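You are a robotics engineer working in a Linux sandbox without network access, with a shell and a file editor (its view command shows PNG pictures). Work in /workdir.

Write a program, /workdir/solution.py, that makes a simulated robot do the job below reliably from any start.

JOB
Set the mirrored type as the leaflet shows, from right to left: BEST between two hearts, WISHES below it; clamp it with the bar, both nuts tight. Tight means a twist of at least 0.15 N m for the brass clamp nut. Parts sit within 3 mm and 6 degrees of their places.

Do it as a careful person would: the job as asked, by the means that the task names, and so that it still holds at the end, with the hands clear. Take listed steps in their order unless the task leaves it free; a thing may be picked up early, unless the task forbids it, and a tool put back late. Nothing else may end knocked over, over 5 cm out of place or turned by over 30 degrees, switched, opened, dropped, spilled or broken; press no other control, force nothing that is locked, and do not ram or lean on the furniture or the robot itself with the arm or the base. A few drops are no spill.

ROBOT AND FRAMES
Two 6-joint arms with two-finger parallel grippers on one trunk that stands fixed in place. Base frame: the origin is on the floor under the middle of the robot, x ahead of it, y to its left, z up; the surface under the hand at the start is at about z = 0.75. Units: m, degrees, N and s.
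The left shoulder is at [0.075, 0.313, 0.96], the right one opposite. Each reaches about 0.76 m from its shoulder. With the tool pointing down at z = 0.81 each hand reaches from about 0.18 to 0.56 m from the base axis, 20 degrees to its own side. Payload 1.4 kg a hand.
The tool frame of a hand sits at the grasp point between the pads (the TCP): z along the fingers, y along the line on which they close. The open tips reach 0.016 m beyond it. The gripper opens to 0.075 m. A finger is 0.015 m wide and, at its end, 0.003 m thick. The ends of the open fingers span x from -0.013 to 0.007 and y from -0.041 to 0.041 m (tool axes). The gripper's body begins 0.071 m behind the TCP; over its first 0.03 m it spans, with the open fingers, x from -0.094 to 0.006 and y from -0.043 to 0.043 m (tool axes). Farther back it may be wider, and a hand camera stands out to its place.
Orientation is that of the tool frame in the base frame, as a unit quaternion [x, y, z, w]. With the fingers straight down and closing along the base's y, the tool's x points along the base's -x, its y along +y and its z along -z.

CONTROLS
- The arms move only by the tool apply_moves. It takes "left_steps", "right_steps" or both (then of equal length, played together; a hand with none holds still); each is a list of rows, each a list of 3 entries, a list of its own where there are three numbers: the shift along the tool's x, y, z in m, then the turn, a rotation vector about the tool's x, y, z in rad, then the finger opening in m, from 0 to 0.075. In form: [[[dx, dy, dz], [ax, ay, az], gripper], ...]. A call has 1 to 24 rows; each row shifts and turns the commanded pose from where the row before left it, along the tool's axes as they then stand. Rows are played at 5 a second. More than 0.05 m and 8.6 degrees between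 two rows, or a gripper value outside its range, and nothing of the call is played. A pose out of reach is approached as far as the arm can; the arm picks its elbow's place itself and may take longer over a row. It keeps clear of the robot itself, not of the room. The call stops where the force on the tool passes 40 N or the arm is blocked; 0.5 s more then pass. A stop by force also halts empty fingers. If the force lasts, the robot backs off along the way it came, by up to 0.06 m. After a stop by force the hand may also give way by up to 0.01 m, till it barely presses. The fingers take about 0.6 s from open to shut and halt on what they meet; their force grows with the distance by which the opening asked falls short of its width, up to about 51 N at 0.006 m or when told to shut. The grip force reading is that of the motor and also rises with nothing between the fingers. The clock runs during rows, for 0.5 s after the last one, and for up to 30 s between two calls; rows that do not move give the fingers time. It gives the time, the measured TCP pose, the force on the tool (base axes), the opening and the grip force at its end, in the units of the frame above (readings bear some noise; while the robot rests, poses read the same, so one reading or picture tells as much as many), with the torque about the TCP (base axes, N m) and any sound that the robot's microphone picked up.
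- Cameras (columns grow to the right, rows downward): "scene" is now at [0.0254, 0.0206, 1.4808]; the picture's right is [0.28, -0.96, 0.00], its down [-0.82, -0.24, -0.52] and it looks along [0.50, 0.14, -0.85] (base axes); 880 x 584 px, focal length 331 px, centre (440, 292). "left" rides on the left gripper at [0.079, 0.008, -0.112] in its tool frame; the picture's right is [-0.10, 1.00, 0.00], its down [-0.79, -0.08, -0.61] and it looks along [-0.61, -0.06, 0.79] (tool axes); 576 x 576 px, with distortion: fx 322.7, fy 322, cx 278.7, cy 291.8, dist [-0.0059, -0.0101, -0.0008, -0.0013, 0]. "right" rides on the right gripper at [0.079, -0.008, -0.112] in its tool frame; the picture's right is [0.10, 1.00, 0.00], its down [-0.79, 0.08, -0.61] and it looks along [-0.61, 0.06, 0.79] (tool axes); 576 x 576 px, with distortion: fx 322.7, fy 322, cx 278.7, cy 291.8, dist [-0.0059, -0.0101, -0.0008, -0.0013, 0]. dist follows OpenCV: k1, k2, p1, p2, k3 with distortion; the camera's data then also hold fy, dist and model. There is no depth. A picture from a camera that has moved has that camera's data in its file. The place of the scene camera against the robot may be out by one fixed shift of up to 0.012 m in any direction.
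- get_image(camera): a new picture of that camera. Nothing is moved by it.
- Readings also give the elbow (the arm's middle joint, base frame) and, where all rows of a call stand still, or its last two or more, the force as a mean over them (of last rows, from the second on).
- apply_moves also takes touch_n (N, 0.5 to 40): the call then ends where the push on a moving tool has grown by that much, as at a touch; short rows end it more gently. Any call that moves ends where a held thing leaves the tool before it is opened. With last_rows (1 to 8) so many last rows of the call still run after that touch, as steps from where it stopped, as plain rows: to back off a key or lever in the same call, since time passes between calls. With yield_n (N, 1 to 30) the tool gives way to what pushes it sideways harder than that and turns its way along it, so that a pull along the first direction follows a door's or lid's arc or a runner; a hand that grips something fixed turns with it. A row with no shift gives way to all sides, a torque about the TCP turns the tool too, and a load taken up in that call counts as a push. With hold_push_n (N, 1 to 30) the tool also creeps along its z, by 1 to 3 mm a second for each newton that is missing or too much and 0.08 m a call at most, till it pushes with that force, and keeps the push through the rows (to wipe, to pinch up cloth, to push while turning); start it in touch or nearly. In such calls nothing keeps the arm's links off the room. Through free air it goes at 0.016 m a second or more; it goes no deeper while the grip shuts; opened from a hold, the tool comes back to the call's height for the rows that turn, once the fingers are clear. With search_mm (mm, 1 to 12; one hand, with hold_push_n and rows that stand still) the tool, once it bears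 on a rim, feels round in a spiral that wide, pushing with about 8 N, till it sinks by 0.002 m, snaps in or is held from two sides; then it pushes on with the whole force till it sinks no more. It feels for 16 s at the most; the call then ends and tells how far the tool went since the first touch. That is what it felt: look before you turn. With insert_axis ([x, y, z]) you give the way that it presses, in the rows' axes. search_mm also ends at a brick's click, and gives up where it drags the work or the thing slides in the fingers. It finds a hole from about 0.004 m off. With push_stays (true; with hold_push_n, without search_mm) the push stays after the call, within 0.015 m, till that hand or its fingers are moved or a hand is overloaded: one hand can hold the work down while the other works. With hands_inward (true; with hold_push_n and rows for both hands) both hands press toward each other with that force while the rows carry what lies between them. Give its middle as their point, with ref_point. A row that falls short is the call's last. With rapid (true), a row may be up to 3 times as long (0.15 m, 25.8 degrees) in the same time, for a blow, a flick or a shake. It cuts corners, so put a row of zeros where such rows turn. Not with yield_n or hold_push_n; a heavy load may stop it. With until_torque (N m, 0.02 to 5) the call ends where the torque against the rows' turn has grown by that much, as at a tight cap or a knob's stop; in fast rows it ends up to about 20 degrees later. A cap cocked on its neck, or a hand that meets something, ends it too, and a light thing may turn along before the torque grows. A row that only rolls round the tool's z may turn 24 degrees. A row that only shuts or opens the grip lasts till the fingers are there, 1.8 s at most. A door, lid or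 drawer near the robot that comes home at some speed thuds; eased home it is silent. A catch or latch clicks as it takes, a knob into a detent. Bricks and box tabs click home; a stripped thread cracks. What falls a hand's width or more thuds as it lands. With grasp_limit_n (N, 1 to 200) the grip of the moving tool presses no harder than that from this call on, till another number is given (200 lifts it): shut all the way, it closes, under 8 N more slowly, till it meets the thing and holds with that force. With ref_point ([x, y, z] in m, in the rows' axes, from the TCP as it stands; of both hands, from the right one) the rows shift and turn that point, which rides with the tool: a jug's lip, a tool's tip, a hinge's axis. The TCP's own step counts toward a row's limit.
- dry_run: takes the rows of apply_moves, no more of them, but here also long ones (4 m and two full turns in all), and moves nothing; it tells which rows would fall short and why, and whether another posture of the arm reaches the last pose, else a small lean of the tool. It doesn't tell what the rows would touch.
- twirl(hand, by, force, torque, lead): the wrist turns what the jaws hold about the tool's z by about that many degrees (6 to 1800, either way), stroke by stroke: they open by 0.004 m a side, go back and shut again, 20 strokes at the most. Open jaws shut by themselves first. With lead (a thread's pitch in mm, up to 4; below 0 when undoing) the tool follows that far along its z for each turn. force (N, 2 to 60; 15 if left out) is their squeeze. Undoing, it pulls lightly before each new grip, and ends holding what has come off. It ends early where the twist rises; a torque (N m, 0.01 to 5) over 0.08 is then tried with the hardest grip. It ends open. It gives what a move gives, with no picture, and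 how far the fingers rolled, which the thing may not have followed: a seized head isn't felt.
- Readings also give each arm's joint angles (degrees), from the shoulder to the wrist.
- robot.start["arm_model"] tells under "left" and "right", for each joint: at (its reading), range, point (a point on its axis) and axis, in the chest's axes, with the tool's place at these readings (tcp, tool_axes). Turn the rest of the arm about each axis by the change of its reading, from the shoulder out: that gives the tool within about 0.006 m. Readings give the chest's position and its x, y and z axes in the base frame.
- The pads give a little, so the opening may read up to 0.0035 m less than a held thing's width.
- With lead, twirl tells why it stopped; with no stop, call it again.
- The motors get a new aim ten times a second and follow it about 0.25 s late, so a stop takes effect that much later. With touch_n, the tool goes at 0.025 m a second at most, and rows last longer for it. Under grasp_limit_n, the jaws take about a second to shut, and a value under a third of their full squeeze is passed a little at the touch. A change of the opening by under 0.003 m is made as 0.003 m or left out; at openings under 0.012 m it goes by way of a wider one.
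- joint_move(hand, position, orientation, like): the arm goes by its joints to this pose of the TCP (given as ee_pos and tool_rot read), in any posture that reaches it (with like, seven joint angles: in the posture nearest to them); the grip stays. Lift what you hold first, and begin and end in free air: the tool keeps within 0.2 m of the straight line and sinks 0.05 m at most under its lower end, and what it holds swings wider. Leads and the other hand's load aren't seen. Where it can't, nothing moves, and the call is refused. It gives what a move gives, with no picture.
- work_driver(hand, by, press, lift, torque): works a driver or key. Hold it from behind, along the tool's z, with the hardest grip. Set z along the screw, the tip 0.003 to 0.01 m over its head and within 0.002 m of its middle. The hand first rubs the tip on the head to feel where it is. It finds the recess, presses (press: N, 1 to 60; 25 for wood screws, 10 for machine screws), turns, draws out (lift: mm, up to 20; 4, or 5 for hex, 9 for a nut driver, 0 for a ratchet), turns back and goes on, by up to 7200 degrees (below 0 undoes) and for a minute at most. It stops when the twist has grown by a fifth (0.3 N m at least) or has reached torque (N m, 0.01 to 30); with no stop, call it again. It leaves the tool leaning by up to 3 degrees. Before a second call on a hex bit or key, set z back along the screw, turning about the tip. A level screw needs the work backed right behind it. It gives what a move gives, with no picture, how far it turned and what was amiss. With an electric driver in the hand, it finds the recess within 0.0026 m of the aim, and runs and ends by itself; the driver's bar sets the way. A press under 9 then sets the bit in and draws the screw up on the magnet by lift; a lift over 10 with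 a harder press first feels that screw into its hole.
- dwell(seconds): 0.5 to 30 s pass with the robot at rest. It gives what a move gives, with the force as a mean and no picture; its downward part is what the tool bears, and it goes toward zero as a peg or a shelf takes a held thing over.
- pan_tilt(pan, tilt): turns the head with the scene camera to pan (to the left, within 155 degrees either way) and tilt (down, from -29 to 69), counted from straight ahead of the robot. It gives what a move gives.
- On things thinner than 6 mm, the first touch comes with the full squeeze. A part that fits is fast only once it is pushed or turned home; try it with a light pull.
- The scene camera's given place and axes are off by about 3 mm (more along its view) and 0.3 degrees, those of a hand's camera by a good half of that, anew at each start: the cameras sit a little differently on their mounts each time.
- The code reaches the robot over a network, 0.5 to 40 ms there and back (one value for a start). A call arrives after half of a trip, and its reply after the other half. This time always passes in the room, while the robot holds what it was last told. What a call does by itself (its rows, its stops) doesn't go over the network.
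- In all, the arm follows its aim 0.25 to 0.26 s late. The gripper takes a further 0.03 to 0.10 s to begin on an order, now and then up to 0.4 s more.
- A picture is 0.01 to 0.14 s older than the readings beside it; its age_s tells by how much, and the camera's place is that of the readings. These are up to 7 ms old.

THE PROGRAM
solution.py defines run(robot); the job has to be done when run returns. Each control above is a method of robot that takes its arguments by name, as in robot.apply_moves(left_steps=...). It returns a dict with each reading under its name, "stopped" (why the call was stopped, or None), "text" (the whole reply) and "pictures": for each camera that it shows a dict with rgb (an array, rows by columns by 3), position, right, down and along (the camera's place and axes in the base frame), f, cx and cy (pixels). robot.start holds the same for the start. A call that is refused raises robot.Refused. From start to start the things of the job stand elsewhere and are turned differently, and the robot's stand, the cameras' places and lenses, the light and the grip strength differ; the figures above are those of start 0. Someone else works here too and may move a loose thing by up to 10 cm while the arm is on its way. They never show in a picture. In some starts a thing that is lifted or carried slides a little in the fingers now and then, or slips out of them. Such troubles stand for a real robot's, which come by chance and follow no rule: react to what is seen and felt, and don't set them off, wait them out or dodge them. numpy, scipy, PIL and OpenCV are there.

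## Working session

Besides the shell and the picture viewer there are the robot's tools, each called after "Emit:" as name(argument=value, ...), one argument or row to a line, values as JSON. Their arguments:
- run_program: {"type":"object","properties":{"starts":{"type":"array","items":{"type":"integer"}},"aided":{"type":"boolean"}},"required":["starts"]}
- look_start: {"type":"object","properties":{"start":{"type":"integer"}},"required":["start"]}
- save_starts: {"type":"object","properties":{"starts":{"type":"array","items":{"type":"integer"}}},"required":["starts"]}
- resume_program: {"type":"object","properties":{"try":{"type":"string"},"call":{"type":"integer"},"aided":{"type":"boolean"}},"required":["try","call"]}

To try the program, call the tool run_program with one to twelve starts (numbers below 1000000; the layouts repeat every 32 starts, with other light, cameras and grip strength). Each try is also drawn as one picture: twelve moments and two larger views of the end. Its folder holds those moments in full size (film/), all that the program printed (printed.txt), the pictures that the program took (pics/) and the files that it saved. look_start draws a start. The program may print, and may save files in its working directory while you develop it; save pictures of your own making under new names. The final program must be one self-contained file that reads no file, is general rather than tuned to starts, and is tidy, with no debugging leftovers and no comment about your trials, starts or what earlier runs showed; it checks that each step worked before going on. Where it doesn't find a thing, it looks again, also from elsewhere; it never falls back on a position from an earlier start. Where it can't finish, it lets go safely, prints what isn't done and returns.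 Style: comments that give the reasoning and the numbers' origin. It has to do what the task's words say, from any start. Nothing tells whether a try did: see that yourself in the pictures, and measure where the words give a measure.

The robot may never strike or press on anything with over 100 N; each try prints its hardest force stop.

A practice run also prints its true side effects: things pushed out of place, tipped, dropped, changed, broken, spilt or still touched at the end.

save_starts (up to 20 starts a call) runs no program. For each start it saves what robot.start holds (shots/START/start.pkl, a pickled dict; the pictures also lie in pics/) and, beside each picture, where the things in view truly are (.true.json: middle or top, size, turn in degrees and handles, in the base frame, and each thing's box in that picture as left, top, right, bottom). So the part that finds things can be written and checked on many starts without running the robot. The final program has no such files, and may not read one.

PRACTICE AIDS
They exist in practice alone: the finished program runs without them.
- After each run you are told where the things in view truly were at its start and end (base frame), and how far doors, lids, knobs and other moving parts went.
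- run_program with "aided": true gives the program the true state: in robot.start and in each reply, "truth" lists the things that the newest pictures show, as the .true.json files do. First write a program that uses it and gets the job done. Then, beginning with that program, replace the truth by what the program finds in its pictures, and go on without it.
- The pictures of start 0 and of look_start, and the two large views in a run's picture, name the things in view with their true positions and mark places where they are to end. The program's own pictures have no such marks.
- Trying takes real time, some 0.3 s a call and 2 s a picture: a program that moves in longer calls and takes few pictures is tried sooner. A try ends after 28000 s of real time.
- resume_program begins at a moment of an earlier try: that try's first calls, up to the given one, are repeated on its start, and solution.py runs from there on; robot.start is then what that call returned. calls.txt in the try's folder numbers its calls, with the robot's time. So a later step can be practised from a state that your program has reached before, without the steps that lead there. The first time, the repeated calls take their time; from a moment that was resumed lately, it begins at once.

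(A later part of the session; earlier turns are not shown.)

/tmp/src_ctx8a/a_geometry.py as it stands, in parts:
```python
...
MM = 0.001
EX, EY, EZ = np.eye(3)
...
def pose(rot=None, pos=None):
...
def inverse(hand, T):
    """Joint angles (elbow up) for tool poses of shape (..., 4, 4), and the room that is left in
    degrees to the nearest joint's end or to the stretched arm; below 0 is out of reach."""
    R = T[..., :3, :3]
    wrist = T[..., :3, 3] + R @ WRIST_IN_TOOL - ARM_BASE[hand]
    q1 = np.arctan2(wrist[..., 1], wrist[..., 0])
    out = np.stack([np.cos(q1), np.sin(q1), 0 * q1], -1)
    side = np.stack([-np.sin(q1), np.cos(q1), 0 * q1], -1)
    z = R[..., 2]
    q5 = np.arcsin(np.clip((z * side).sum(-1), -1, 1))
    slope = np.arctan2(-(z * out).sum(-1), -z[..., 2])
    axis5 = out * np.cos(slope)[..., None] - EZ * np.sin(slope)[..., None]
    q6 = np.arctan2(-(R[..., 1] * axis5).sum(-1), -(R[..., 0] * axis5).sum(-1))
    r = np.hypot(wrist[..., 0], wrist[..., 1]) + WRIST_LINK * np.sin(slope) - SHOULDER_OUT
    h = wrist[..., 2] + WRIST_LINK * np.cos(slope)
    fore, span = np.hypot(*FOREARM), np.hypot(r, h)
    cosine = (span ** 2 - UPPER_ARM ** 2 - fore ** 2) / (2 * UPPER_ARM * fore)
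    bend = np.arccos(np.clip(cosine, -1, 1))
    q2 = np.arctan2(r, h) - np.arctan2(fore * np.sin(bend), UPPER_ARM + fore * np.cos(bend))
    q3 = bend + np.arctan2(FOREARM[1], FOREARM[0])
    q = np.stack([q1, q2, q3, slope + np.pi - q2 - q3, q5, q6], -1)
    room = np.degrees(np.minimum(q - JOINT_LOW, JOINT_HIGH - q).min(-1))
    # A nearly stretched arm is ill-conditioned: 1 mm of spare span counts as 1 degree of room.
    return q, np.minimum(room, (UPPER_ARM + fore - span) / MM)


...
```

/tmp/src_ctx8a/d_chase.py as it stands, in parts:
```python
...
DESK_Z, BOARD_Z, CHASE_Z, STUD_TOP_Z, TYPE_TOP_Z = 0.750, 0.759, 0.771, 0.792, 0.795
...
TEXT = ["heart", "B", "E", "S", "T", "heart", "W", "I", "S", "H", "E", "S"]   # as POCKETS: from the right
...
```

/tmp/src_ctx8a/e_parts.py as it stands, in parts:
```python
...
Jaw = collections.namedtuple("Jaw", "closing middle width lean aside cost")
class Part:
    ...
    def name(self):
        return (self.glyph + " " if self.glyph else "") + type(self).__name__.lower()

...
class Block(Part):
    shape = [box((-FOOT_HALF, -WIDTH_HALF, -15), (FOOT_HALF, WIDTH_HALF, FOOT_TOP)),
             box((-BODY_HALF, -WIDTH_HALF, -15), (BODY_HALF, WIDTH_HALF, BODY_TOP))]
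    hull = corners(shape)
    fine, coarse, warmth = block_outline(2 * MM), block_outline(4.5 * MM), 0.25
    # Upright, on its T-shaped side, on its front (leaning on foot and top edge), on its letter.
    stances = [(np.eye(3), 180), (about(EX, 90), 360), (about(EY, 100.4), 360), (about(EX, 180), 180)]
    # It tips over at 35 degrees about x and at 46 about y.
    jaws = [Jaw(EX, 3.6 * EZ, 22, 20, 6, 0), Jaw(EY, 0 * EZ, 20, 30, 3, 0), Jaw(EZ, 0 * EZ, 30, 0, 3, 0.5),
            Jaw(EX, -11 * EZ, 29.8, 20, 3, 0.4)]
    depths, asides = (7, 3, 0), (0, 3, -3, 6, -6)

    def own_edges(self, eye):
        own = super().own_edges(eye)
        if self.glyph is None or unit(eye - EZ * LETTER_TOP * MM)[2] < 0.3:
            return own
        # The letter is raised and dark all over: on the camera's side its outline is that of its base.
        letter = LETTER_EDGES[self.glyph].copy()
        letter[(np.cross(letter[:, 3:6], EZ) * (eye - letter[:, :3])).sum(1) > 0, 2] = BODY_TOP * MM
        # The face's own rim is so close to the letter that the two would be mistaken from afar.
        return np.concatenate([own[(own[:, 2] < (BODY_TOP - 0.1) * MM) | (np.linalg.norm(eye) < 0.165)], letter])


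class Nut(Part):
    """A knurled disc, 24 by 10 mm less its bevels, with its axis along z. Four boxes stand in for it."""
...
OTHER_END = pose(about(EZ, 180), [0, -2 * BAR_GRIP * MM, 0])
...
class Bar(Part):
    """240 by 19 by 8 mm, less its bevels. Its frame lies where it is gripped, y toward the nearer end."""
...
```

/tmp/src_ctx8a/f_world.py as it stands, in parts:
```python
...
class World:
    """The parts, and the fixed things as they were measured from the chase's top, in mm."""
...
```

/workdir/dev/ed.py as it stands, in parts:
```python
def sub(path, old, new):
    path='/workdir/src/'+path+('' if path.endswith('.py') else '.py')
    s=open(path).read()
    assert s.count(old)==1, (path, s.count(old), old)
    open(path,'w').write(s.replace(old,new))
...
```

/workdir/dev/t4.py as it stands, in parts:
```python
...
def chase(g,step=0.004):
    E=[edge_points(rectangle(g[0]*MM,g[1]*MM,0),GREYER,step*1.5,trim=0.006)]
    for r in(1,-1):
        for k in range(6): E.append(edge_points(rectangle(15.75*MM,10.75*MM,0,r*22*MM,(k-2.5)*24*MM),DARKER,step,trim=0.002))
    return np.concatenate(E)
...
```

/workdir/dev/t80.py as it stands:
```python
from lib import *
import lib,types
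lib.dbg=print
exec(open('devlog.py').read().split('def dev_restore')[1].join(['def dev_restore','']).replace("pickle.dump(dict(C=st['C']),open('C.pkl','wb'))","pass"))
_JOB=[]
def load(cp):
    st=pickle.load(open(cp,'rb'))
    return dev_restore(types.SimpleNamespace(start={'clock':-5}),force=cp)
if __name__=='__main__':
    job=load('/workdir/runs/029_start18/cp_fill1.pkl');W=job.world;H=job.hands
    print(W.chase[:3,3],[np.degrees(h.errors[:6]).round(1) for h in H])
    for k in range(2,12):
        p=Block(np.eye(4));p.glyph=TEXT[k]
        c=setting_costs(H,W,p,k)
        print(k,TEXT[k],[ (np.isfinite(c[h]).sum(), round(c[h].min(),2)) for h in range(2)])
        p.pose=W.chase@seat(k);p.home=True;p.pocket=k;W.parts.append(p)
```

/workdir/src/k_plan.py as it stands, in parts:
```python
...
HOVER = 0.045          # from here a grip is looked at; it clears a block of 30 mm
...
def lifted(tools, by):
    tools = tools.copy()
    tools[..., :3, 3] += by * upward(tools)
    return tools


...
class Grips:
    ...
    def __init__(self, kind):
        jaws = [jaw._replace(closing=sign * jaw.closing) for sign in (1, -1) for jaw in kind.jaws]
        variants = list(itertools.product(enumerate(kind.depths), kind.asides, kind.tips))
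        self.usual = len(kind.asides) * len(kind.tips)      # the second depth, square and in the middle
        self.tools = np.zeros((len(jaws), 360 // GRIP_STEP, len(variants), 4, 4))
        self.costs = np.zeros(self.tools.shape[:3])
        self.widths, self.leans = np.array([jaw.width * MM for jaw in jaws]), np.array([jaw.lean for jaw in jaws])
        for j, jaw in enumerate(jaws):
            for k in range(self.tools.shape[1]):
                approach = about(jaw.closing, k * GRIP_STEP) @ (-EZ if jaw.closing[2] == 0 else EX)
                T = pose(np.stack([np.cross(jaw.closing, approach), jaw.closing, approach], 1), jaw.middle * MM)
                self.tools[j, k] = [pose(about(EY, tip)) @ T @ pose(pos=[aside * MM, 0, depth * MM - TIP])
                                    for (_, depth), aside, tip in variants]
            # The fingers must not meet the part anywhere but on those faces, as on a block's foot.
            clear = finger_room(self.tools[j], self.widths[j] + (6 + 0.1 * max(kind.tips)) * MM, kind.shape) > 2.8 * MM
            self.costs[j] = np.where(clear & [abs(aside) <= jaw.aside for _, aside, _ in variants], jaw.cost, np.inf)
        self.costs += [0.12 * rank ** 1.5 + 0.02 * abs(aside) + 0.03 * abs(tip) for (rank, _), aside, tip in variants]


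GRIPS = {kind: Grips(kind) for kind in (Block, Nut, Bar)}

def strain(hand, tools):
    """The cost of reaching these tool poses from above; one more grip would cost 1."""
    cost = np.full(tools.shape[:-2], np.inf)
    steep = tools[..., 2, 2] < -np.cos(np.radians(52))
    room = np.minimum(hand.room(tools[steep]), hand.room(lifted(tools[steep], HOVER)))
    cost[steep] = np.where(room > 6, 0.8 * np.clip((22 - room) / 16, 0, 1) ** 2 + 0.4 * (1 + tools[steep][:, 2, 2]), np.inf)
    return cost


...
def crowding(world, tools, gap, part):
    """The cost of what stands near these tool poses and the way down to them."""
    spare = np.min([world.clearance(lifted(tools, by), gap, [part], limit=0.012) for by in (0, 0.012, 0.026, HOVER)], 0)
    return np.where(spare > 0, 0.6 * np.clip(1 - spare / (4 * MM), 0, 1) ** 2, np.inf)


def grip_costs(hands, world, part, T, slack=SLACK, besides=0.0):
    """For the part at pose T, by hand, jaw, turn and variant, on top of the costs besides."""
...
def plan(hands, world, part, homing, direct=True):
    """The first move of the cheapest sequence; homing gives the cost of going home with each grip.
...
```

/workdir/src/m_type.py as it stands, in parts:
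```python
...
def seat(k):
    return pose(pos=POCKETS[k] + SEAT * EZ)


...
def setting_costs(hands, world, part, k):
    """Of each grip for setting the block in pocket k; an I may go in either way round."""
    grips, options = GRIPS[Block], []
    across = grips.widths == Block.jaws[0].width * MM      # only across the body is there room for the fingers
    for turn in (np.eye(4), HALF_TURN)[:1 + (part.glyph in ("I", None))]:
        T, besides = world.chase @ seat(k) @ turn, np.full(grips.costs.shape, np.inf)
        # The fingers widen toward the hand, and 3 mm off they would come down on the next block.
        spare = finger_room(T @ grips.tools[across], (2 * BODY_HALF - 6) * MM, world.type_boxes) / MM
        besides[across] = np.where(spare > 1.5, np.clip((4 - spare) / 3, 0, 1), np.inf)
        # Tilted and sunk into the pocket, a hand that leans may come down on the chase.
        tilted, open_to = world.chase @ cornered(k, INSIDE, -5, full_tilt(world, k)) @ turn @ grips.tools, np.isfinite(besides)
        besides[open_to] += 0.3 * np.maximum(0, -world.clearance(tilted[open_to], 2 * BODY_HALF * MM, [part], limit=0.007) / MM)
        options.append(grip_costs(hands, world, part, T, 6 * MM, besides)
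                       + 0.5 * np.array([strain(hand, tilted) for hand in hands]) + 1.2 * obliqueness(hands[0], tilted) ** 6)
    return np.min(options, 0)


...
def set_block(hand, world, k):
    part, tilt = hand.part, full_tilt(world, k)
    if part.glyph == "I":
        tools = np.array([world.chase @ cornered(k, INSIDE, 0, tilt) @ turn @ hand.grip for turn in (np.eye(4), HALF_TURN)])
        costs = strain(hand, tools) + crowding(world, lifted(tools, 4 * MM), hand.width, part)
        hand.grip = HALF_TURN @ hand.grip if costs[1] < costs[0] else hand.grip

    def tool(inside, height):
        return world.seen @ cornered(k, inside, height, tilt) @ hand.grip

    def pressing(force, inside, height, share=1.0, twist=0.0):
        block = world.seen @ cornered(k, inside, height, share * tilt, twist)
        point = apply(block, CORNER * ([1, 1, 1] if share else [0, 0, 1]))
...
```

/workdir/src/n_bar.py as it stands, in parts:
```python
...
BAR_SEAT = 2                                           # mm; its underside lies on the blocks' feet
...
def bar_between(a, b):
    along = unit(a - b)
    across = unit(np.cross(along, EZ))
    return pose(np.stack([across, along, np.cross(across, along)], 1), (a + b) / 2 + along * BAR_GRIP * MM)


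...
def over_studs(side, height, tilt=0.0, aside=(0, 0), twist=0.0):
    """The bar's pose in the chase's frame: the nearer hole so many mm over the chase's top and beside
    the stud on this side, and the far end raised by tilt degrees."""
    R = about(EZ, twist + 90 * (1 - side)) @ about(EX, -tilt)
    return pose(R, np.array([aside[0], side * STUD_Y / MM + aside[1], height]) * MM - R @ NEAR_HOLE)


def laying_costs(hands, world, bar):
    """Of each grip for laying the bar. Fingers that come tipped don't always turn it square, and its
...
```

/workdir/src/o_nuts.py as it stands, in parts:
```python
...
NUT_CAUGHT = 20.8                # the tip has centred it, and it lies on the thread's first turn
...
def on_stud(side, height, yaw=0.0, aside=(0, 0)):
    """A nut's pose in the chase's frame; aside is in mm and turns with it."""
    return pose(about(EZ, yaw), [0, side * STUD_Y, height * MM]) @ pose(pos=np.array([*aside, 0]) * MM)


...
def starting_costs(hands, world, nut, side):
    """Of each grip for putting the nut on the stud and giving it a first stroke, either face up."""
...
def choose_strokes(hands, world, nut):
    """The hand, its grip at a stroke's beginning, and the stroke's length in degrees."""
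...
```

```bash
cd /workdir/dev && cat > t82.py <<'EOF'
from t80 import *
job=load('/workdir/runs/029_start18/cp_fill1.pkl');H=job.hands
rng=np.random.default_rng(0)
def feas(xy,verbose=True):
    C=pose(pos=[*xy,CHASE_Z]);W=World(C);out=[]
    bar=Bar(C@bar_between(np.array([.096,.12,0]),np.array([.096,-.12,0])));W.parts.append(bar)
    for k in range(12):
        p=Block(np.eye(4));p.glyph=TEXT[k]
        c=setting_costs(H,W,p,k);h,j,t,v=np.unravel_index(c.argmin(),c.shape)
        z=(seat(k)@GRIPS[Block].tools[j,t,v])[:3,2]
        out.append('%s%.1f/%d'%('LR'[h],c.min(),np.isfinite(c).sum())+'(%d)'%round(np.degrees(np.arcsin(z[1]))))
        p.pose=W.chase@seat(k);p.home=True;p.pocket=k;W.parts.append(p)
    s=''
    for _ in range(4):
        costs=[]
        for _ in range(2):
            bar.pose = bar.pose @ OTHER_END
            costs.append((grip_costs(H,W, bar, bar.pose) + laying_costs(H,W, bar)).min())
        bar.pose = bar.pose @ OTHER_END if costs[0] < costs[1] else bar.pose
        m=plan(H,W,bar,laying_costs(H,W,bar));s+='%s%.1f '%(m.hand.name[0],m.cost)
        if m.stopover is None: break
        bar.pose=m.stopover
    out.append('| bar '+s)
    bar.pose=C@over_studs(1,BAR_SEAT);bar.home=True
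    for side in (-1,1):
        n=Nut(C@on_stud(side,NUT_CAUGHT));n.side=side
        c=starting_costs(H,W,n,side)
        try: h,g,l=choose_strokes(H,W,n);out.append('nut %.1f %s %d'%(c.min(),h.name[0],l))
        except Failure: out.append('nut %.1f NONE'%c.min())
    print(xy,' '.join(out),flush=True)
if __name__=='__main__':
    for h in H: h.errors=np.zeros(18)
    for x in (.505,.555):
        for y in (-.11,-.06,-.01,.04,.09): feas((x,y))
EOF
python3 t82.py
```

```text
(0.505, -0.11) R0.1/126(10) R0.1/41(10) R0.2/30(10) R0.2/26(20) R0.3/16(20) R0.4/15(30) R0.0/142(0) R0.0/104(0) R0.0/48(0) R0.1/41(0) R0.1/46(10) R0.1/38(10) | bar r3.6  nut 0.9 r 150 nut 1.6 r 120
(0.505, -0.06) R0.2/95(10) R0.2/26(20) R0.3/15(20) R0.4/15(30) R0.5/8(30) R0.9/17(30) R0.0/109(0) R0.1/80(0) R0.1/46(10) R0.1/36(10) R0.2/41(20) R0.2/31(20) | bar r3.4  nut 1.0 r 150 nut 1.3 l 120
(0.505, -0.01) R0.3/61(20) R0.4/15(30) R0.5/9(30) R1.0/17(30) R1.2/25(40) L1.0/41(-20) R0.1/91(10) R0.1/74(-10) R0.2/41(20) R0.2/33(20) R0.4/36(30) R0.4/44(30) | bar r3.5  nut 1.0 r 150 nut 1.0 l 150
(0.505, 0.04) R0.5/33(30) R1.1/17(30) L1.2/24(-30) L0.9/49(-20) L0.6/58(-20) L0.4/59(-10) R0.2/71(20) R0.2/68(-20) R0.4/36(30) R0.4/54(30) L0.6/62(-10) L0.5/62(-20) | bar l3.4  nut 1.2 r 135 nut 1.0 l 150
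(0.505, 0.09) R0.8/47(40) L0.9/49(-20) L0.7/56(-10) L0.4/68(-20) L0.2/76(-10) L0.1/68(-10) R0.4/71(30) R0.4/90(-30) L0.6/54(-10) L0.4/70(-20) L0.2/77(-20) L0.1/69(-10) | bar l3.5  nut 1.5 r 135 nut 1.0 l 150
(0.555, -0.11) R0.5/33(20) R1.6/3(40) R1.7/3(40) R1.9/3(40) Linf/0(0) Linf/0(0) R0.1/121(10) R0.2/76(-10) R0.2/29(20) R0.3/19(20) R0.4/16(30) R0.4/9(30) | bar r7.4  nut 1.2 r 135 nut 2.0 l 105
(0.555, -0.06) R0.7/33(20) R1.9/2(40) Linf/0(0) Linf/0(0) Linf/0(0) Linf/0(0) R0.2/94(20) R0.3/36(-20) R0.4/16(30) R0.4/8(30) R0.7/8(30) R1.2/8(40) | bar r7.7  nut 1.3 r 120 nut 1.8 l 120
(0.555, -0.01) R1.1/14(30) Linf/0(0) Linf/0(0) Linf/0(0) L2.8/2(-30) L2.1/3(-30) R0.4/64(30) R0.4/16(-30) R0.7/8(30) R1.2/10(40) L1.2/27(-30) L0.9/39(-20) | bar r8.8  nut 1.5 r 135 nut 1.6 l 135
(0.555, 0.04) R1.6/10(50) Linf/0(0) Linf/0(0) L2.2/10(-30) L0.8/10(-30) L1.5/5(-30) R0.6/32(30) R1.2/24(40) L1.2/22(-30) L0.9/48(-20) L0.6/58(-20) L0.4/55(-20) | bar l7.8  nut 1.7 r 120 nut 1.3 l 120
(0.555, 0.09) L3.7/4(-30) L2.1/10(-30) L1.8/7(-30) L1.0/16(-20) L0.6/20(-30) L0.7/12(-20) R0.8/37(40) L0.9/72(20) L0.6/50(-20) L0.3/63(-20) L0.2/73(-10) L0.1/68(-10) | bar l7.5  nut 2.0 r 120 nut 1.3 l 135
```

```bash
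cd /workdir/dev && cp -r ../src /tmp/src_ctx9a && cat > /tmp/e1.py <<'EOF'
import sys;sys.path.insert(0,'/workdir/dev')
from ed import *
sub('k_plan.py','''def strain(hand, tools):
    """The cost of reaching these tool poses from above; one more grip would cost 1."""
    cost = np.full(tools.shape[:-2], np.inf)
    steep = tools[..., 2, 2] < -np.cos(np.radians(52))
    room = np.minimum(hand.room(tools[steep]), hand.room(lifted(tools[steep], HOVER)))
''','''def strain(hand, tools, lean=52):
    """The cost of reaching these tool poses from above; one more grip would cost 1."""
    cost = np.full(tools.shape[:-2], np.inf)
    steep = tools[..., 2, 2] < -np.cos(np.radians(lean))
    room = np.minimum(hand.room(tools[steep]), hand.room(lifted(tools[steep], HOVER)) + 3)
''')
sub('m_type.py','np.array([strain(hand, tilted) for hand in hands])','np.array([strain(hand, tilted, 64) for hand in hands])')
sub('m_type.py','costs = strain(hand, tools) + crowding(world, lifted(tools, 4 * MM)','costs = strain(hand, tools, 64) + crowding(world, lifted(tools, 4 * MM)')
sub('e_parts.py','Jaw(EX, 3.6 * EZ, 22, 20, 6, 0)','Jaw(EX, 3.6 * EZ, 22, 20, 9, 0)')
sub('e_parts.py','(0, 3, -3, 6, -6)','(0, 3, -3, 6, -6, -9)')
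sub('k_plan.py','0.02 * abs(aside) +','0.02 * abs(aside) + 0.3 * (abs(aside) > 6) +')
sub('a_geometry.py','bend = np.arccos(np.clip(cosine, -1, 1))','bend = np.arccos(np.clip(cosine, -1, 0.993))      # it stays 1 mm short of being stretched')
EOF
cat ed.py; python3 /tmp/e1.py; python3 t82.py
```

```text
def sub(path, old, new):
    path='/workdir/src/'+path+('' if path.endswith('.py') else '.py')
    s=open(path).read()
    assert s.count(old)==1, (path, s.count(old), old)
    open(path,'w').write(s.replace(old,new))
def between(path, start, end, new):
    path='/workdir/src/'+path+('' if path.endswith('.py') else '.py')
    s=open(path).read();a=s.index(start);b=len(s) if end is None else s.index(end,a)
    open(path,'w').write(s[:a]+new+s[b:])
(0.505, -0.11) R0.1/162(0) R0.1/59(10) R0.1/62(10) R0.2/52(20) R0.2/43(20) R0.4/47(30) R0.0/184(0) R0.0/172(0) R0.0/88(0) R0.0/88(0) R0.1/83(0) R0.1/82(10) | bar r3.4  nut 0.8 r 150 nut 1.6 r 120
(0.505, -0.06) R0.1/132(10) R0.2/43(20) R0.3/46(20) R0.4/47(30) R0.4/38(30) R0.7/47(30) R0.0/158(0) R0.0/160(0) R0.1/85(0) R0.1/82(10) R0.2/75(10) R0.2/70(20) | bar r3.3  nut 1.0 r 150 nut 1.3 l 150
(0.505, -0.01) R0.2/96(20) R0.4/38(30) R0.4/42(30) R0.8/47(30) R1.1/61(40) L1.0/72(-20) R0.1/133(10) R0.1/142(-10) R0.2/77(10) R0.2/68(20) R0.4/67(30) R0.4/78(30) | bar r3.4  nut 1.0 r 150 nut 1.0 l 150
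(0.505, 0.04) R0.4/66(30) R0.8/38(30) R1.1/60(40) L0.9/82(-20) L0.6/100(-20) L0.4/95(-10) R0.2/112(20) R0.2/120(-20) R0.4/69(30) R0.4/90(30) L0.6/103(-10) L0.5/96(-20) | bar l3.3  nut 1.1 r 150 nut 1.0 l 150
(0.505, 0.09) R0.8/93(40) L0.9/77(-20) L0.7/91(-10) L0.3/105(-20) L0.2/116(-10) L0.1/108(-10) R0.4/113(20) R0.4/140(-30) L0.6/91(-10) L0.4/106(-20) L0.2/123(-20) L0.1/104(-10) | bar l3.3  nut 1.4 r 135 nut 0.9 l 150
(0.555, -0.11) R0.3/68(20) R1.4/9(40) R1.5/9(40) R1.6/9(40) R2.0/2(40) R2.1/3(50) R0.1/152(10) R0.1/116(-10) R0.2/48(10) R0.2/49(20) R0.4/37(20) R0.4/44(30) | bar r7.4  nut 1.1 r 150 nut 2.0 l 120
(0.555, -0.06) R0.5/40(20) R1.7/9(40) R1.9/3(50) R2.0/3(50) R2.9/1(50) L2.3/14(-50) R0.2/119(10) R0.2/76(-20) R0.4/39(20) R0.4/41(30) R0.5/35(30) R1.1/47(40) | bar r7.7  nut 1.3 r 150 nut 1.8 l 120
(0.555, -0.01) R0.9/20(30) R2.0/3(50) R2.3/3(50) L2.3/13(-50) L1.4/30(-30) L1.8/15(-50) R0.3/92(20) R0.4/62(-30) R0.6/37(30) R1.1/44(40) R1.2/60(40) L0.9/72(-20) | bar r8.7  nut 1.4 r 135 nut 1.6 l 135
(0.555, 0.04) R1.4/13(50) L5.6/2(-50) L2.4/19(-30) L1.8/23(-50) L0.6/40(-30) L0.8/34(-20) R0.5/61(30) R1.1/64(-40) L1.2/54(-30) L0.9/82(-20) L0.6/96(-20) L0.4/93(-20) | bar l7.8  nut 1.7 r 120 nut 1.3 l 120
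(0.555, 0.09) L1.9/27(-30) L1.9/18(-30) L1.7/31(-30) L0.7/44(-20) L0.4/51(-30) L0.5/47(-20) R0.8/72(40) L0.8/122(20) L0.6/81(-20) L0.3/105(-20) L0.2/113(-10) L0.1/100(-10) | bar l7.4  nut 1.9 r 120 nut 1.1 l 150
```

```bash
cd /workdir; for s in 22 4 5 8 6 15 16 17 19; do echo "== $s: $(grep -c '   land' runs/029_start$s/dev.txt) lands; end $(grep CHECK runs/029_start$s/dev.txt | tail -1)"; grep -n "FAIL\|STOP\|foot; again\|see nut\|displaced\|changed\|bar check" runs/029_start$s/dev.txt | cut -c1-170; done
```

```text
== 22: 19 lands; end CHECKPOINT screw-1True t=1197.5
5:   FAIL: the block isn't where it should be
16:   changed: the W block lies otherwise than it seemed
71:   FAIL: the S block isn't where it should be
108:   changed: the heart block lies otherwise than it seemed
264:   bar check 0.82 [  -1.53  109.93    2.43   -2.74 -106.05    4.91] [([-2, 1, 6], 0, -90.0)]
269:   see nut ['0.36', '0.31', '0.30', '0.21'] 11.9 [-0.02 -0.03  1.  ] True
== 4: 15 lands; end CHECKPOINT screw-1True t=1630.5
24:   changed: the heart block lies otherwise than it seemed
30:   changed: the E block lies otherwise than it seemed
36:   FAIL: the block isn't where it should be
248:   bar check 0.77 [  -0.6   109.11    2.02   -0.42 -106.89    2.56] [([-2, 1, 6], 0, -90.0)]
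253:   see nut ['0.00', '0.00', '0.00', '0.00'] 13.8 [-0.04 -0.03  1.  ] True
308:   STOP stopped in row 14 (left hand): the held thing left the tool; the commanded pose is now the measured one [0.0, -0.03, -0.04]
309:   FAIL: the left hand was stopped: stopped in row 14 (left hand): the held thing left the tool; the commanded pose is now the measured one
320:   STOP stopped in row 13 (left hand): the held thing left the tool; the commanded pose is now the measured one [-0.02, -0.03, 0.04]
321:   FAIL: the left hand was stopped: stopped in row 13 (left hand): the held thing left the tool; the commanded pose is now the measured one
339:   STOP stopped in row 14 (left hand): the held thing left the tool; the commanded pose is now the measured one [-0.01, -0.02, 0.02]
340:   FAIL: the left hand was stopped: stopped in row 14 (left hand): the held thing left the tool; the commanded pose is now the measured one
354:   STOP stopped in row 14 (left hand): the held thing left the tool; the commanded pose is now the measured one [-0.03, -0.07, 0.01]
355:   FAIL: the left hand was stopped: stopped in row 14 (left hand): the held thing left the tool; the commanded pose is now the measured one
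368:   FAIL: the nut isn't where it should be
373:   see nut ['0.74', '0.73', '0.52', '0.52'] 14.3 [0.07 0.03 1.  ] True
376:   FAIL: the fingers didn't close on the nut
392:   FAIL: the fingers didn't close on the nut
408:   FAIL: the fingers didn't close on the nut
== 5: 39 lands; end CHECKPOINT screw-1True t=1341.0
151:   STOP stopped in row 2 (right hand): the held thing left the tool; the commanded pose is now the measured one [0.05, 0.02, -0.01]
152:   FAIL: the right hand was stopped: stopped in row 2 (right hand): the held thing left the tool; the commanded pose is now the measured one
206:   foot; again [ 0.88  1.66 -2.37]
279:   FAIL: the bar didn't go over its stud
341:   bar check 0.80 [   0.19  107.42    0.18   -0.91 -108.57    2.01] [([-1, 0, 6], 0, -90.0)]
346:   see nut ['0.00', '0.00', '0.00', '0.00'] 13.6 [-0.  0.  1.] True
== 8: 16 lands; end CHECKPOINT screw-1True t=1059.7
221:   bar check 0.72 [  -0.74  110.09    5.86   -2.88 -105.9     4.23] [([-1, 1, 6], 0, -90.0)]
== 6: 15 lands; end CHECKPOINT screw-1True t=995.2
217:   bar check 0.72 [  -1.01  109.96    2.72   -2.85 -106.03    3.53] [([-1, 0, 6], 0, -90.0)]
== 15: 15 lands; end CHECKPOINT screw-1True t=1299.5
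61:   foot; again [-1.18 -1.96 -0.85]
201:   changed: the S block lies otherwise than it seemed
231:   FAIL: the bar isn't where it should be
242:   bar check 0.78 [  -0.56  109.83    1.49    0.13 -106.17    0.96] [([-1, 2, 6], 0, -90.0)]
247:   see nut ['0.00', '0.00', '0.00', '0.00'] 13.2 [-0.02 -0.02  1.  ] True
330:   STOP a pose was out of its reach [0.02, -0.01, 0.01]
331:   FAIL: the left hand was stopped: a pose was out of its reach
== 16: 15 lands; end CHECKPOINT screw-1True t=1384.8
7:   FAIL: the heart block isn't where it should be
82:   changed: the T block lies otherwise than it seemed
103:   FAIL: the block isn't where it should be
235:   bar check 0.70 [  -1.52  108.7     3.74   -2.66 -107.3     2.73] [([-1, 1, 6], 0, -90.0)]
240:   see nut ['0.32', '0.28', '0.25', '0.19'] 13.5 [-0.01 -0.04  1.  ] True
298:   STOP stopped in row 14 (left hand): the held thing left the tool; the commanded pose is now the measured one [0.0, -0.08, 0.0]
299:   FAIL: the left hand was stopped: stopped in row 14 (left hand): the held thing left the tool; the commanded pose is now the measured one
316:   STOP stopped in row 13 (left hand): the held thing left the tool; the commanded pose is now the measured one [-0.03, -0.05, 0.02]
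317:   FAIL: the left hand was stopped: stopped in row 13 (left hand): the held thing left the tool; the commanded pose is now the measured one
328:   STOP stopped in row 13 (left hand): the held thing left the tool; the commanded pose is now the measured one [0.02, 0.01, 0.07]
329:   FAIL: the left hand was stopped: stopped in row 13 (left hand): the held thing left the tool; the commanded pose is now the measured one
== 17: 16 lands; end CHECKPOINT screw-1True t=1160.7
94:   changed: the heart block lies otherwise than it seemed
229:   bar check 0.79 [  -1.14  108.9     0.84   -1.37 -107.1     1.42] [([-1, 1, 6], 0, -90.0)]
== 19: 16 lands; end CHECKPOINT screw-1True t=1147.6
101:   foot; again [ 1.26 -0.04 -3.69]
120:   changed: the W block lies otherwise than it seemed
213:   changed: the S block lies otherwise than it seemed
250:   bar check 0.61 [  -1.16  108.9     2.37   -3.05 -107.08    3.63] [([-2, 1, 6], 0, -90.0)]
284:   changed: the nut lies otherwise than it seemed
```

```bash
cd /workdir && sed -n 290,440p runs/029_start4/dev.txt | cut -c1-230; echo ======; sed -n 285,345p runs/029_start16/dev.txt | cut -c1-230; echo =====; sed -n 315,345p runs/029_start15/dev.txt | cut -c1-230
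```

```text
## nut right cost 3.35 at [ -36. -317.   -7.] up [ 0. -0.  1.] z [-0. -0. -1.] w 24.0 ('stop', array([-180., -150.]), array([-0.09,  0.15,  0.98])) t=952
   reached [-0.78  0.47 -1.59]
   took 0.76 [ 0.36 -0.32 -0.06] 0.0 0.0229
   put nut 0.72 [ 1.12 -1.25 -0.44] 2.0
## nut left cost 2.54 at [-179. -151.  -16.] up [-0.  0.  1.] z [-0.  0. -1.] w 24.0 home t=969
   reached [0.09 0.83 0.32]
   took 0.72 [ 0.25  1.07 -2.65] 0.0 0.0229
   first stroke 210 150 0.5850582012227927
   held 0.6962581699346404
   chase [-0.1   2.45 -0.54] 0.87 449 5
   hover [ 1.41  1.62 27.68] [0. 0. 1.] -150.2 0.0229 [0.05, -0.04, 0.08] [([2, 110, 27], 1, -179.0), ([-1, -107, 15], 0, -76.0)] None
   land [ 1.52  1.07 26.44] [-0.  0.  1.] -150.4 0.0229 [0.03, 0.01, 0.0] [([2, 110, 26], 1, -179.0), ([-1, -107, 15], 0, -76.0)] None
   aim [-1.6  0. ] [-0.25 -0.16]
   forth [-1.59 -3.64 20.78] [0.01 0.01 1.  ] 59.5 0.0229 [-0.06, 0.03, 0.04] [([-1, 109, 20], 0, 31.0), ([-1, -107, 15], 0, -76.0)] None
   pull [-1.95 -3.26 22.56] [0.01 0.01 1.  ] 59.3 0.0229 [-0.02, -0.18, -0.02] [([-1, 109, 20], 0, 30.0), ([-1, -107, 15], 0, -76.0)] None
## turn 1 left 150 [ 0.09  0.15 -0.98] [-1.22 -2.11 13.79] t=997
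   chase [-0.88  3.7  -0.97] 0.86 510 1
   stroke 0 20.18 149.0 [ 0.46 -5.14 15.43] dq6 0.73 M 0.09 53.0 0.0229  None
   STOP stopped in row 14 (left hand): the held thing left the tool; the commanded pose is now the measured one [0.0, -0.03, -0.04]
   FAIL: the left hand was stopped: stopped in row 14 (left hand): the held thing left the tool; the commanded pose is now the measured one
   chase [0.51 1.88 1.13] 0.96 414 1
   chase [ 0.44 -0.73  1.19] 0.93 627 1
   chase [ 0.15  0.14 -0.37] 0.87 833 1
   chase [-0.43  2.17 -0.98] 0.89 614 1
   chase [ 0.83  0.61 -0.5 ] 0.94 523 1
   chase [ 1.75 -1.22 -0.6 ] 0.91 559 1
   misses 0:0.2 1:0.5 2:0.0 3:0.2 4:0.5 5:0.5 6:0.5 7:0.9 8:0.6 9:0.0 10:0.5 11:0.6
   found []
## turn 1 left 150 [ 0.09  0.15 -0.98] [-1.22 -2.11 13.79] t=1058
   chase [-1.33  2.32 -0.95] 0.85 560 8
   STOP stopped in row 13 (left hand): the held thing left the tool; the commanded pose is now the measured one [-0.02, -0.03, 0.04]
   FAIL: the left hand was stopped: stopped in row 13 (left hand): the held thing left the tool; the commanded pose is now the measured one
   chase [0.65 2.15 1.29] 0.97 426 1
   chase [ 0.07 -0.22  0.59] 0.93 627 1
   chase [-0.11 -0.26 -0.35] 0.88 835 1
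   chase [1.1  1.04 0.1 ] 0.87 596 1
   chase [0.45 0.88 0.07] 0.96 530 1
   chase [ 1.8  -1.27 -0.62] 0.92 563 1
   misses 0:0.5 1:0.2 2:0.0 3:0.0 4:0.5 5:0.5 6:0.0 7:0.6 8:0.5 9:0.0 10:0.5 11:0.5
   found []
## turn 1 left 150 [ 0.09  0.15 -0.98] [-1.22 -2.11 13.79] t=1110
   chase [-0.76  3.6  -1.55] 0.88 568 8
   stroke 0 19.76 149.7 [-0.52 -6.41 15.85] dq6 0.53 M 0.08 52.6 0.0227  None
   stroke 1 19.34 149.3 [-0.29 -5.01 15.78] dq6 0.79 M 0.07 52.5 0.0221  None
   stroke 2 18.92 149.7 [-0.17 -4.82 15.46] dq6 0.41 M 0.06 52.9 0.0221  None
   stroke 3 18.51 149.5 [-0.99 -4.72 15.42] dq6 0.59 M 0.07 53.3 0.0221  None
   stroke 4 18.09 149.4 [ 0.07 -4.34 15.53] dq6 0.34 M 0.12 53.3 0.0221  None
   chase [-1.12  3.64 -2.08] 0.80 594 1
   stroke 5 17.67 149.1 [-0.2  -4.06 15.73] dq6 0.70 M 0.11 52.9 0.0221  None
   STOP stopped in row 14 (left hand): the held thing left the tool; the commanded pose is now the measured one [-0.01, -0.02, 0.02]
   FAIL: the left hand was stopped: stopped in row 14 (left hand): the held thing left the tool; the commanded pose is now the measured one
   chase [0.62 1.81 1.02] 0.95 420 4
   chase [ 0.41 -0.35  1.22] 0.95 625 1
   chase [0.32 0.59 0.33] 0.87 831 1
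   chase [ 0.11  0.85 -0.07] 0.91 608 1
   chase [-0.1   1.09 -0.04] 0.96 533 1
   chase [ 1.63 -1.84  0.38] 0.92 560 2
   misses 0:0.2 1:0.2 2:0.0 3:0.2 4:0.5 5:0.2 6:0.0 7:0.6 8:0.0 9:0.0 10:0.2 11:0.2
   found []
## turn 1 left 150 [ 0.09  0.15 -0.98] [-1.22 -2.11 13.79] t=1224
   chase [-0.93  3.66 -0.31] 0.86 573 8
   stroke 0 17.26 149.6 [-0.82 -4.62 16.19] dq6 0.65 M 0.06 53.2 0.0227  None
   stroke 1 16.84 149.3 [-0.57 -3.04 14.9 ] dq6 0.66 M 0.04 52.3 0.0227  None
   stroke 2 16.42 149.5 [-0.75 -4.17 14.45] dq6 0.46 M 0.13 52.6 0.0227  None
   STOP stopped in row 14 (left hand): the held thing left the tool; the commanded pose is now the measured one [-0.03, -0.07, 0.01]
   FAIL: the left hand was stopped: stopped in row 14 (left hand): the held thing left the tool; the commanded pose is now the measured one
   chase [0.82 3.01 1.42] 0.94 429 1
   chase [-0.29 -0.09  0.89] 0.94 632 2
   chase [ 0.27  0.75 -0.03] 0.87 820 1
   chase [-0.69  1.57 -0.27] 0.89 619 1
   chase [0.28 0.55 0.45] 0.96 519 1
   chase [ 1.47 -1.77  0.05] 0.91 569 1
   misses 0:0.4 1:0.2 2:0.5 3:0.2 4:0.2 5:0.5 6:0.5 7:0.9 8:0.2 9:0.0 10:0.2 11:0.2
   found []
## turn 1 left 150 [ 0.09  0.15 -0.98] [-1.22 -2.11 13.79] t=1309
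   chase [-1.27  3.17 -0.58] 0.89 538 8
   stroke 0 16.01 149.8 [-0.43 -4.29 14.88] dq6 0.48 M 0.06 52.8 0.0227  None
   stroke 1 15.59 149.5 [-0.28 -3.67 15.56] dq6 0.57 M 0.0 52.7 0.0227  None
   FAIL: the nut isn't where it should be
   found [('block', '0.61', [-51, 259])]
   chase [0.7  2.76 0.33] 0.95 481 1
   chase [-1.64  1.74 -0.81] 0.93 271 1
   chase [-1.42  0.08 -0.66] 0.83 470 1
   see nut ['0.74', '0.73', '0.52', '0.52'] 14.3 [0.07 0.03 1.  ] True
## turn 1 left 150 [ 0.09  0.15 -0.98] [-1.22 -2.11 13.79] t=1371
   chase [-2.68  0.85 -0.6 ] 0.88 564 1
   FAIL: the fingers didn't close on the nut
   chase [-0.71  1.61  0.73] 0.96 495 1
   chase [ 0.76  2.03 -0.57] 0.96 555 1
   chase [-1.84 -0.82  0.4 ] 0.85 841 2
   chase [ 0.19  2.69 -0.38] 0.87 777 1
   chase [ 3.41 -0.29  0.49] 0.92 649 2
   chase [ 1.15 -1.79  0.32] 0.81 465 1
   misses 0:0.5 1:0.2 2:0.5 3:0.5 4:0.0 5:0.7 6:0.0 7:0.7 8:0.0 9:0.5 10:0.2 11:0.2
   found []
## turn 1 left 150 [ 0.09  0.15 -0.98] [-1.22 -2.11 13.79] t=1423
   chase [-1.14  3.73 -1.06] 0.86 539 8
   stroke 0 14.25 28.7 [ 1.9  -1.33 15.33] dq6 1.01 M 0.1 53.4 0.0229  None
   stroke 0 14.17 58.9 [ 2.68 -2.11 15.66] dq6 0.89 M 0.03 52.8 0.0229  None
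   stroke 0 14.08 88.9 [ 2.09 -4.02 15.23] dq6 1.07 M 0.16 53.4 0.0229  None
   stroke 0 14.00 119.0 [ 1.31 -4.   15.19] dq6 0.87 M 0.15 52.8 0.0229  None
   stroke 0 13.92 149.1 [ 0.42 -4.77 15.29] dq6 0.88 M 0.07 52.9 0.0229  None
   FAIL: the fingers didn't close on the nut
   chase [-0.71  1.05  0.15] 0.97 495 1
   chase [ 0.56  1.91 -0.55] 0.97 550 1
   chase [-1.8   0.15  1.03] 0.83 839 1
   chase [0.24 2.85 0.2 ] 0.87 772 1
   chase [ 3.61 -0.6  -0.51] 0.93 652 2
   chase [ 0.34 -0.95 -0.02] 0.82 480 1
   misses 0:0.5 1:0.0 2:0.5 3:0.2 4:0.5 5:0.5 6:0.0 7:0.7 8:0.2 9:0.0 10:0.0 11:0.2
   found []
## turn 1 left 150 [ 0.09  0.15 -0.98] [-1.22 -2.11 13.79] t=1495
   chase [-0.85  3.44 -1.11] 0.89 533 5
   stroke 0 13.92 28.9 [ 1.97 -0.86 15.06] dq6 1.03 M 0.11 53.3 0.0227  None
   stroke 0 13.83 58.8 [ 2.86 -2.4  15.45] dq6 1.20 M 0.08 52.8 0.0227  None
   stroke 0 13.75 89.1 [ 3.04 -3.3  14.92] dq6 0.95 M 0.08 52.7 0.0227  None
   stroke 0 13.67 119.0 [ 1.64 -4.46 15.24] dq6 1.17 M 0.06 53.2 0.0227  None
   stroke 0 13.58 149.5 [-0.13 -4.93 15.46] dq6 0.65 M 0.1 52.8 0.0227  None
   FAIL: the fingers didn't close on the nut
   chase [-0.74  0.96  0.39] 0.97 490 1
   chase [ 0.52  1.75 -0.67] 0.97 552 1
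   chase [-1.37 -0.43  0.69] 0.85 846 1
   chase [ 1.31  2.85 -0.22] 0.89 775 1
   chase [ 3.66 -0.53  0.26] 0.94 648 2
   chase [ 0.07 -0.58  0.29] 0.84 472 1
   misses 0:0.5 1:0.0 2:0.5 3:0.5 4:0.5 5:0.5 6:0.5 7:0.7 8:0.0 9:0.0 10:0.2 11:0.0
   found []
## turn 1 left 150 [ 0.09  0.15 -0.98] [-1.22 -2.11 13.79] t=1564
   chase [-1.06  3.5  -1.26] 0.88 519 5
   stroke 0 13.92 29.4 [ 1.02 -0.34 16.75] dq6 0.55 M 0.09 53.2 0.0227  None
   stroke 0 13.83 59.1 [ 1.67 -2.17 16.82] dq6 1.09 M 0.08 53.1 0.0227  None
   stroke 0 13.75 89.2 [ 1.57 -2.51 16.77] dq6 0.89 M 0.08 53.1 0.0227  None
   stroke 0 13.67 119.2 [ 0.8  -3.34 16.85] dq6 1.00 M 0.05 53.4 0.0227  None
   stroke 0 13.58 149.1 [-0.5  -3.23 16.22] dq6 0.93 M 0.11 53.0 0.0227  None
   stroke 1 13.50 28.3 [ 1.35 -1.26 15.99] dq6 1.38 M 0.2 52.5 0.0227  None
   stroke 1 13.47 39.5 [ 2.26 -0.41 15.92] dq6 1.99 M 0.33 53.3 0.0227  None
   stroke 1 13.43 51.6 [ 3.17 -1.72 15.28] dq6 2.02 M 0.31 52.8 0.0221  None
   stroke 1 13.40 63.0 [ 3.65 -2.76 16.14] dq6 2.67 M 0.39 52.8 0.0221  None
   end 65.1 [-2.49  0.93 54.29] dq6 0.45 M 0.03 0.0 0.0382 [([-2, 1, 6], 0, -90.0), ([-1, 109, 14], 0, 12.0)] None
CHECKPOINT screw1True t=1593.4
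## turn -1 right 105 [ 0.09  0.33 -0.94] [-1.24 -4.63 13.16] t=1593
   chase [-0.63  3.14 -1.36] 0.82 389 1
   stroke 0 15.32 28.9 [-0.11  1.01 16.94] dq6 1.20 M 0.14 53.0 0.0223  None
   stroke 0 15.24 59.4 [ 1.42 -1.04 16.98] dq6 0.91 M 0.17 52.5 0.0221  None
   stroke 0 15.15 89.6 [ 1.32 -3.01 17.26] dq6 0.91 M 0.13 52.6 0.0221  None
   stroke 0 15.11 104.8 [ 0.79 -4.09 16.41] dq6 0.79 M 0.1 53.5 0.0221  None
   stroke 1 15.03 28.7 [ 2.29  0.03 16.44] dq6 1.32 M 0.17 53.1 0.0223  None
   stroke 1 14.95 58.9 [ 3.26 -1.51 16.45] dq6 1.30 M 0.1 53.2 0.0223  None
   stroke 1 14.86 89.4 [ 2.9  -3.58 16.26] dq6 0.98 M 0.12 52.7 0.0221  None
   stroke 1 14.82 103.8 [ 2.53 -4.93 16.8 ] dq6 1.70 M 0.18 52.7 0.0221  None
   stroke 2 14.79 9.5 [-0.19  1.04 14.31] dq6 2.38 M 0.33 52.6 0.0229  None
======
   hover [-0.05  1.23 26.14] [ 0.01 -0.01  1.  ] -149.8 0.0228 [0.05, 0.05, 0.03] [([0, -107, 15], 0, -127.0), ([-1, 110, 27], 1, 33.0)] None
   land [ 0.59  0.82 19.42] [ 0.01 -0.    1.  ] -149.8 0.0228 [-0.03, -0.09, 0.04] [([0, -107, 15], 0, -127.0), ([-1, 109, 21], 0, 34.0)] None
   aim [-1.58  0.  ] [ 0.65 -0.41]
   forth [-0.46 -1.89 19.09] [-0.    0.01  1.  ] 59.8 0.0228 [0.07, 0.32, -0.01] [([0, -107, 15], 0, -127.0), ([-1, 109, 20], 0, -116.0)] None
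   pull [-0.74 -0.91 19.84] [0. 0. 1.] 59.7 0.0228 [-0.03, -0.08, 0.05] [([0, -107, 15], 0, -127.0), ([-1, 109, 20], 0, -116.0)] None
## turn 1 left 150 [ 0.09  0.15 -0.98] [-1.22 -2.11 13.79] t=1016
   chase [ 0.44  2.74 -0.44] 0.85 455 1
   stroke 0 19.97 149.4 [-0.02 -3.88 14.75] dq6 0.66 M 0.08 59.2 0.0228  None
   stroke 1 19.55 149.1 [ 0.39 -2.65 14.96] dq6 0.70 M 0.07 58.6 0.0228  None
   stroke 2 19.13 149.1 [ 0.48 -3.8  14.99] dq6 0.50 M 0.05 59.7 0.022  None
   stroke 3 18.72 149.0 [ 0.03 -2.12 15.49] dq6 0.56 M 0.06 58.6 0.0224  None
   stroke 4 18.30 149.0 [ 0.5 -1.9 14.7] dq6 0.45 M 0.04 59.0 0.022  None
   chase [ 1.09  3.59 -1.05] 0.73 625 9
   STOP stopped in row 14 (left hand): the held thing left the tool; the commanded pose is now the measured one [0.0, -0.08, 0.0]
   FAIL: the left hand was stopped: stopped in row 14 (left hand): the held thing left the tool; the commanded pose is now the measured one
   chase [-1.33 -0.09  0.76] 0.85 770 2
   chase [-0.14  1.51  0.08] 0.81 872 1
   chase [1.83 1.31 1.31] 0.95 591 1
   chase [-0.19  1.86 -0.21] 0.82 735 1
   chase [-0.9   1.63  0.03] 0.92 567 1
   chase [-0.11 -2.15  0.7 ] 0.91 606 2
   misses 0:0.5 1:0.5 2:0.5 3:0.5 4:0.5 5:0.2 6:0.5 7:0.5 8:0.0 9:0.0 10:0.5 11:0.5
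   found []
## turn 1 left 150 [ 0.09  0.15 -0.98] [-1.22 -2.11 13.79] t=1131
   chase [ 0.21  2.89 -0.45] 0.86 477 5
   stroke 0 17.88 149.2 [-0.28 -3.25 15.53] dq6 0.67 M 0.04 59.0 0.0228  None
   stroke 1 17.47 149.4 [-0.01 -3.51 14.54] dq6 0.34 M 0.06 58.8 0.0224  None
   stroke 2 17.05 149.3 [ 0.09 -4.46 15.53] dq6 0.64 M 0.09 58.9 0.022  None
   stroke 3 16.63 149.6 [-0.27 -3.7  15.16] dq6 0.38 M 0.06 59.0 0.022  None
   stroke 4 16.22 149.1 [ 0.1  -2.39 15.05] dq6 0.57 M 0.04 58.8 0.022  None
   chase [ 0.35  3.26 -0.63] 0.76 622 1
   STOP stopped in row 13 (left hand): the held thing left the tool; the commanded pose is now the measured one [-0.03, -0.05, 0.02]
   FAIL: the left hand was stopped: stopped in row 13 (left hand): the held thing left the tool; the commanded pose is now the measured one
   chase [-0.71 -0.99  0.86] 0.94 600 2
   chase [-1.56 -0.23  0.53] 0.87 775 1
   chase [-0.89  1.21 -0.02] 0.81 865 1
   chase [-0.6   1.99 -0.19] 0.86 750 1
   chase [-1.83  1.81  0.22] 0.91 555 1
   chase [ 0.8  -0.71  0.52] 0.90 605 1
   misses 0:0.0 1:0.5 2:0.5 3:0.5 4:0.5 5:0.0 6:0.5 7:0.5 8:0.0 9:0.0 10:0.0 11:0.0
   found []
## turn 1 left 150 [ 0.09  0.15 -0.98] [-1.22 -2.11 13.79] t=1241
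   chase [ 0.09  3.1  -0.67] 0.85 475 5
   STOP stopped in row 13 (left hand): the held thing left the tool; the commanded pose is now the measured one [0.02, 0.01, 0.07]
   FAIL: the left hand was stopped: stopped in row 13 (left hand): the held thing left the tool; the commanded pose is now the measured one
   chase [-0.89 -1.27  0.5 ] 0.95 605 2
   chase [-1.49 -1.08 -0.41] 0.86 765 1
   chase [-1.23  1.01  0.19] 0.80 887 1
   chase [-0.89  2.   -0.63] 0.85 707 1
   chase [-1.06  2.07  0.51] 0.91 563 1
   chase [ 0.89 -0.76  0.38] 0.90 597 1
   misses 0:0.0 1:0.5 2:0.5 3:0.5 4:0.2 5:0.0 6:0.5 7:0.0 8:0.0 9:0.0 10:0.0 11:0.0
   found []
## turn 1 left 150 [ 0.09  0.15 -0.98] [-1.22 -2.11 13.79] t=1295
   chase [ 0.03  3.04 -0.39] 0.85 471 5
   stroke 0 15.80 149.4 [-0.18 -2.11 16.02] dq6 0.71 M 0.1 59.2 0.0224  None
   stroke 1 15.38 149.5 [-0.69 -3.91 15.31] dq6 0.37 M 0.05 59.1 0.0224  None
   stroke 2 15.30 29.3 [ 2.05 -0.18 15.56] dq6 0.55 M 0.1 59.0 0.0228  None
   stroke 2 15.22 59.3 [ 2.54 -1.54 15.27] dq6 0.73 M 0.08 58.7 0.0228  None
   stroke 2 15.13 88.9 [ 2.22 -2.65 15.08] dq6 1.21 M 0.07 58.8 0.0228  None
   stroke 2 15.05 119.5 [ 0.85 -3.08 15.1 ] dq6 0.65 M 0.09 58.7 0.0228  None
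=====
   stroke 13 14.80 59.0 [ 1.12 -1.21 15.54] dq6 0.80 M 0.08 49.9 0.0224  None
   stroke 13 14.72 89.0 [ 1.37 -1.35 15.91] dq6 0.69 M 0.07 50.2 0.0224  None
   stroke 13 14.63 119.1 [ 0.84 -1.72 15.5 ] dq6 0.55 M 0.06 50.3 0.0224  None
   stroke 13 14.55 148.6 [-0.47 -1.96 15.84] dq6 1.05 M 0.1 49.9 0.0224  None
   stroke 14 14.47 28.1 [ 0.86 -0.44 16.47] dq6 1.67 M 0.18 49.8 0.0228  None
   stroke 14 14.43 39.5 [ 1.22 -0.56 16.64] dq6 2.23 M 0.27 49.8 0.0228  None
   stroke 14 14.40 51.3 [ 1.13 -1.19 16.77] dq6 2.45 M 0.35 50.1 0.0228  None
   stroke 14 14.37 63.6 [ 2.42 -0.74 16.23] dq6 2.00 M 0.3 49.9 0.0228  None
   chase [-0.33  2.21 -0.86] 0.81 459 1
   stroke 15 14.33 10.5 [ 1.67  0.82 15.69] dq6 1.08 M 0.17 50.1 0.0224  None
   stroke 15 14.30 22.3 [ 2.51  0.37 15.42] dq6 1.36 M 0.13 49.7 0.022  None
   stroke 15 14.27 34.6 [ 3.09  0.29 15.47] dq6 1.08 M 0.11 50.2 0.022  None
   stroke 15 14.18 64.5 [ 3.73 -0.35 15.46] dq6 1.12 M 0.13 50.0 0.022  None
   stroke 15 14.10 94.6 [ 2.87 -2.24 15.35] dq6 1.15 M 0.15 50.1 0.022  None
   stroke 15 14.02 122.8 [ 0.92 -1.43 15.65] dq6 2.96 M 0.39 49.7 0.0228  None
   STOP a pose was out of its reach [0.02, -0.01, 0.01]
   FAIL: the left hand was stopped: a pose was out of its reach
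   chase [-1.27 -1.23 -0.44] 0.87 628 1
   chase [ 0.38  1.19 -0.53] 0.94 469 1
   chase [ 0.64  2.55 -0.97] 0.82 864 1
   chase [-1.12  2.74 -1.26] 0.95 631 1
   chase [ 0.41  1.32 -0.8 ] 0.93 677 1
   chase [ 0.33  2.86 -1.89] 0.88 755 1
   misses 0:0.5 1:0.0 2:0.2 3:0.0 4:0.5 5:0.9 6:0.5 7:0.5 8:0.5 9:0.0 10:0.0 11:0.0
   found []
## turn 1 left 150 [ 0.12  0.12 -0.98] [-1.72 -1.72 13.79] t=1243
   chase [ 0.27  2.77 -0.63] 0.90 429 1
   stroke 0 13.93 26.1 [ 3.72 -0.4  15.34] dq6 3.58 M 0.37 49.9 0.0224  None
   stroke 0 13.90 40.1 [ 3.73 -1.24 15.39] dq6 1.63 M 0.16 50.2 0.0224  None
   stroke 0 13.87 52.4 [ 4.03 -1.35 14.95] dq6 1.37 M 0.16 50.3 0.0224  None
   stroke 0 13.83 63.5 [ 3.95 -2.53 15.02] dq6 2.28 M 0.41 49.6 0.0228  None
```

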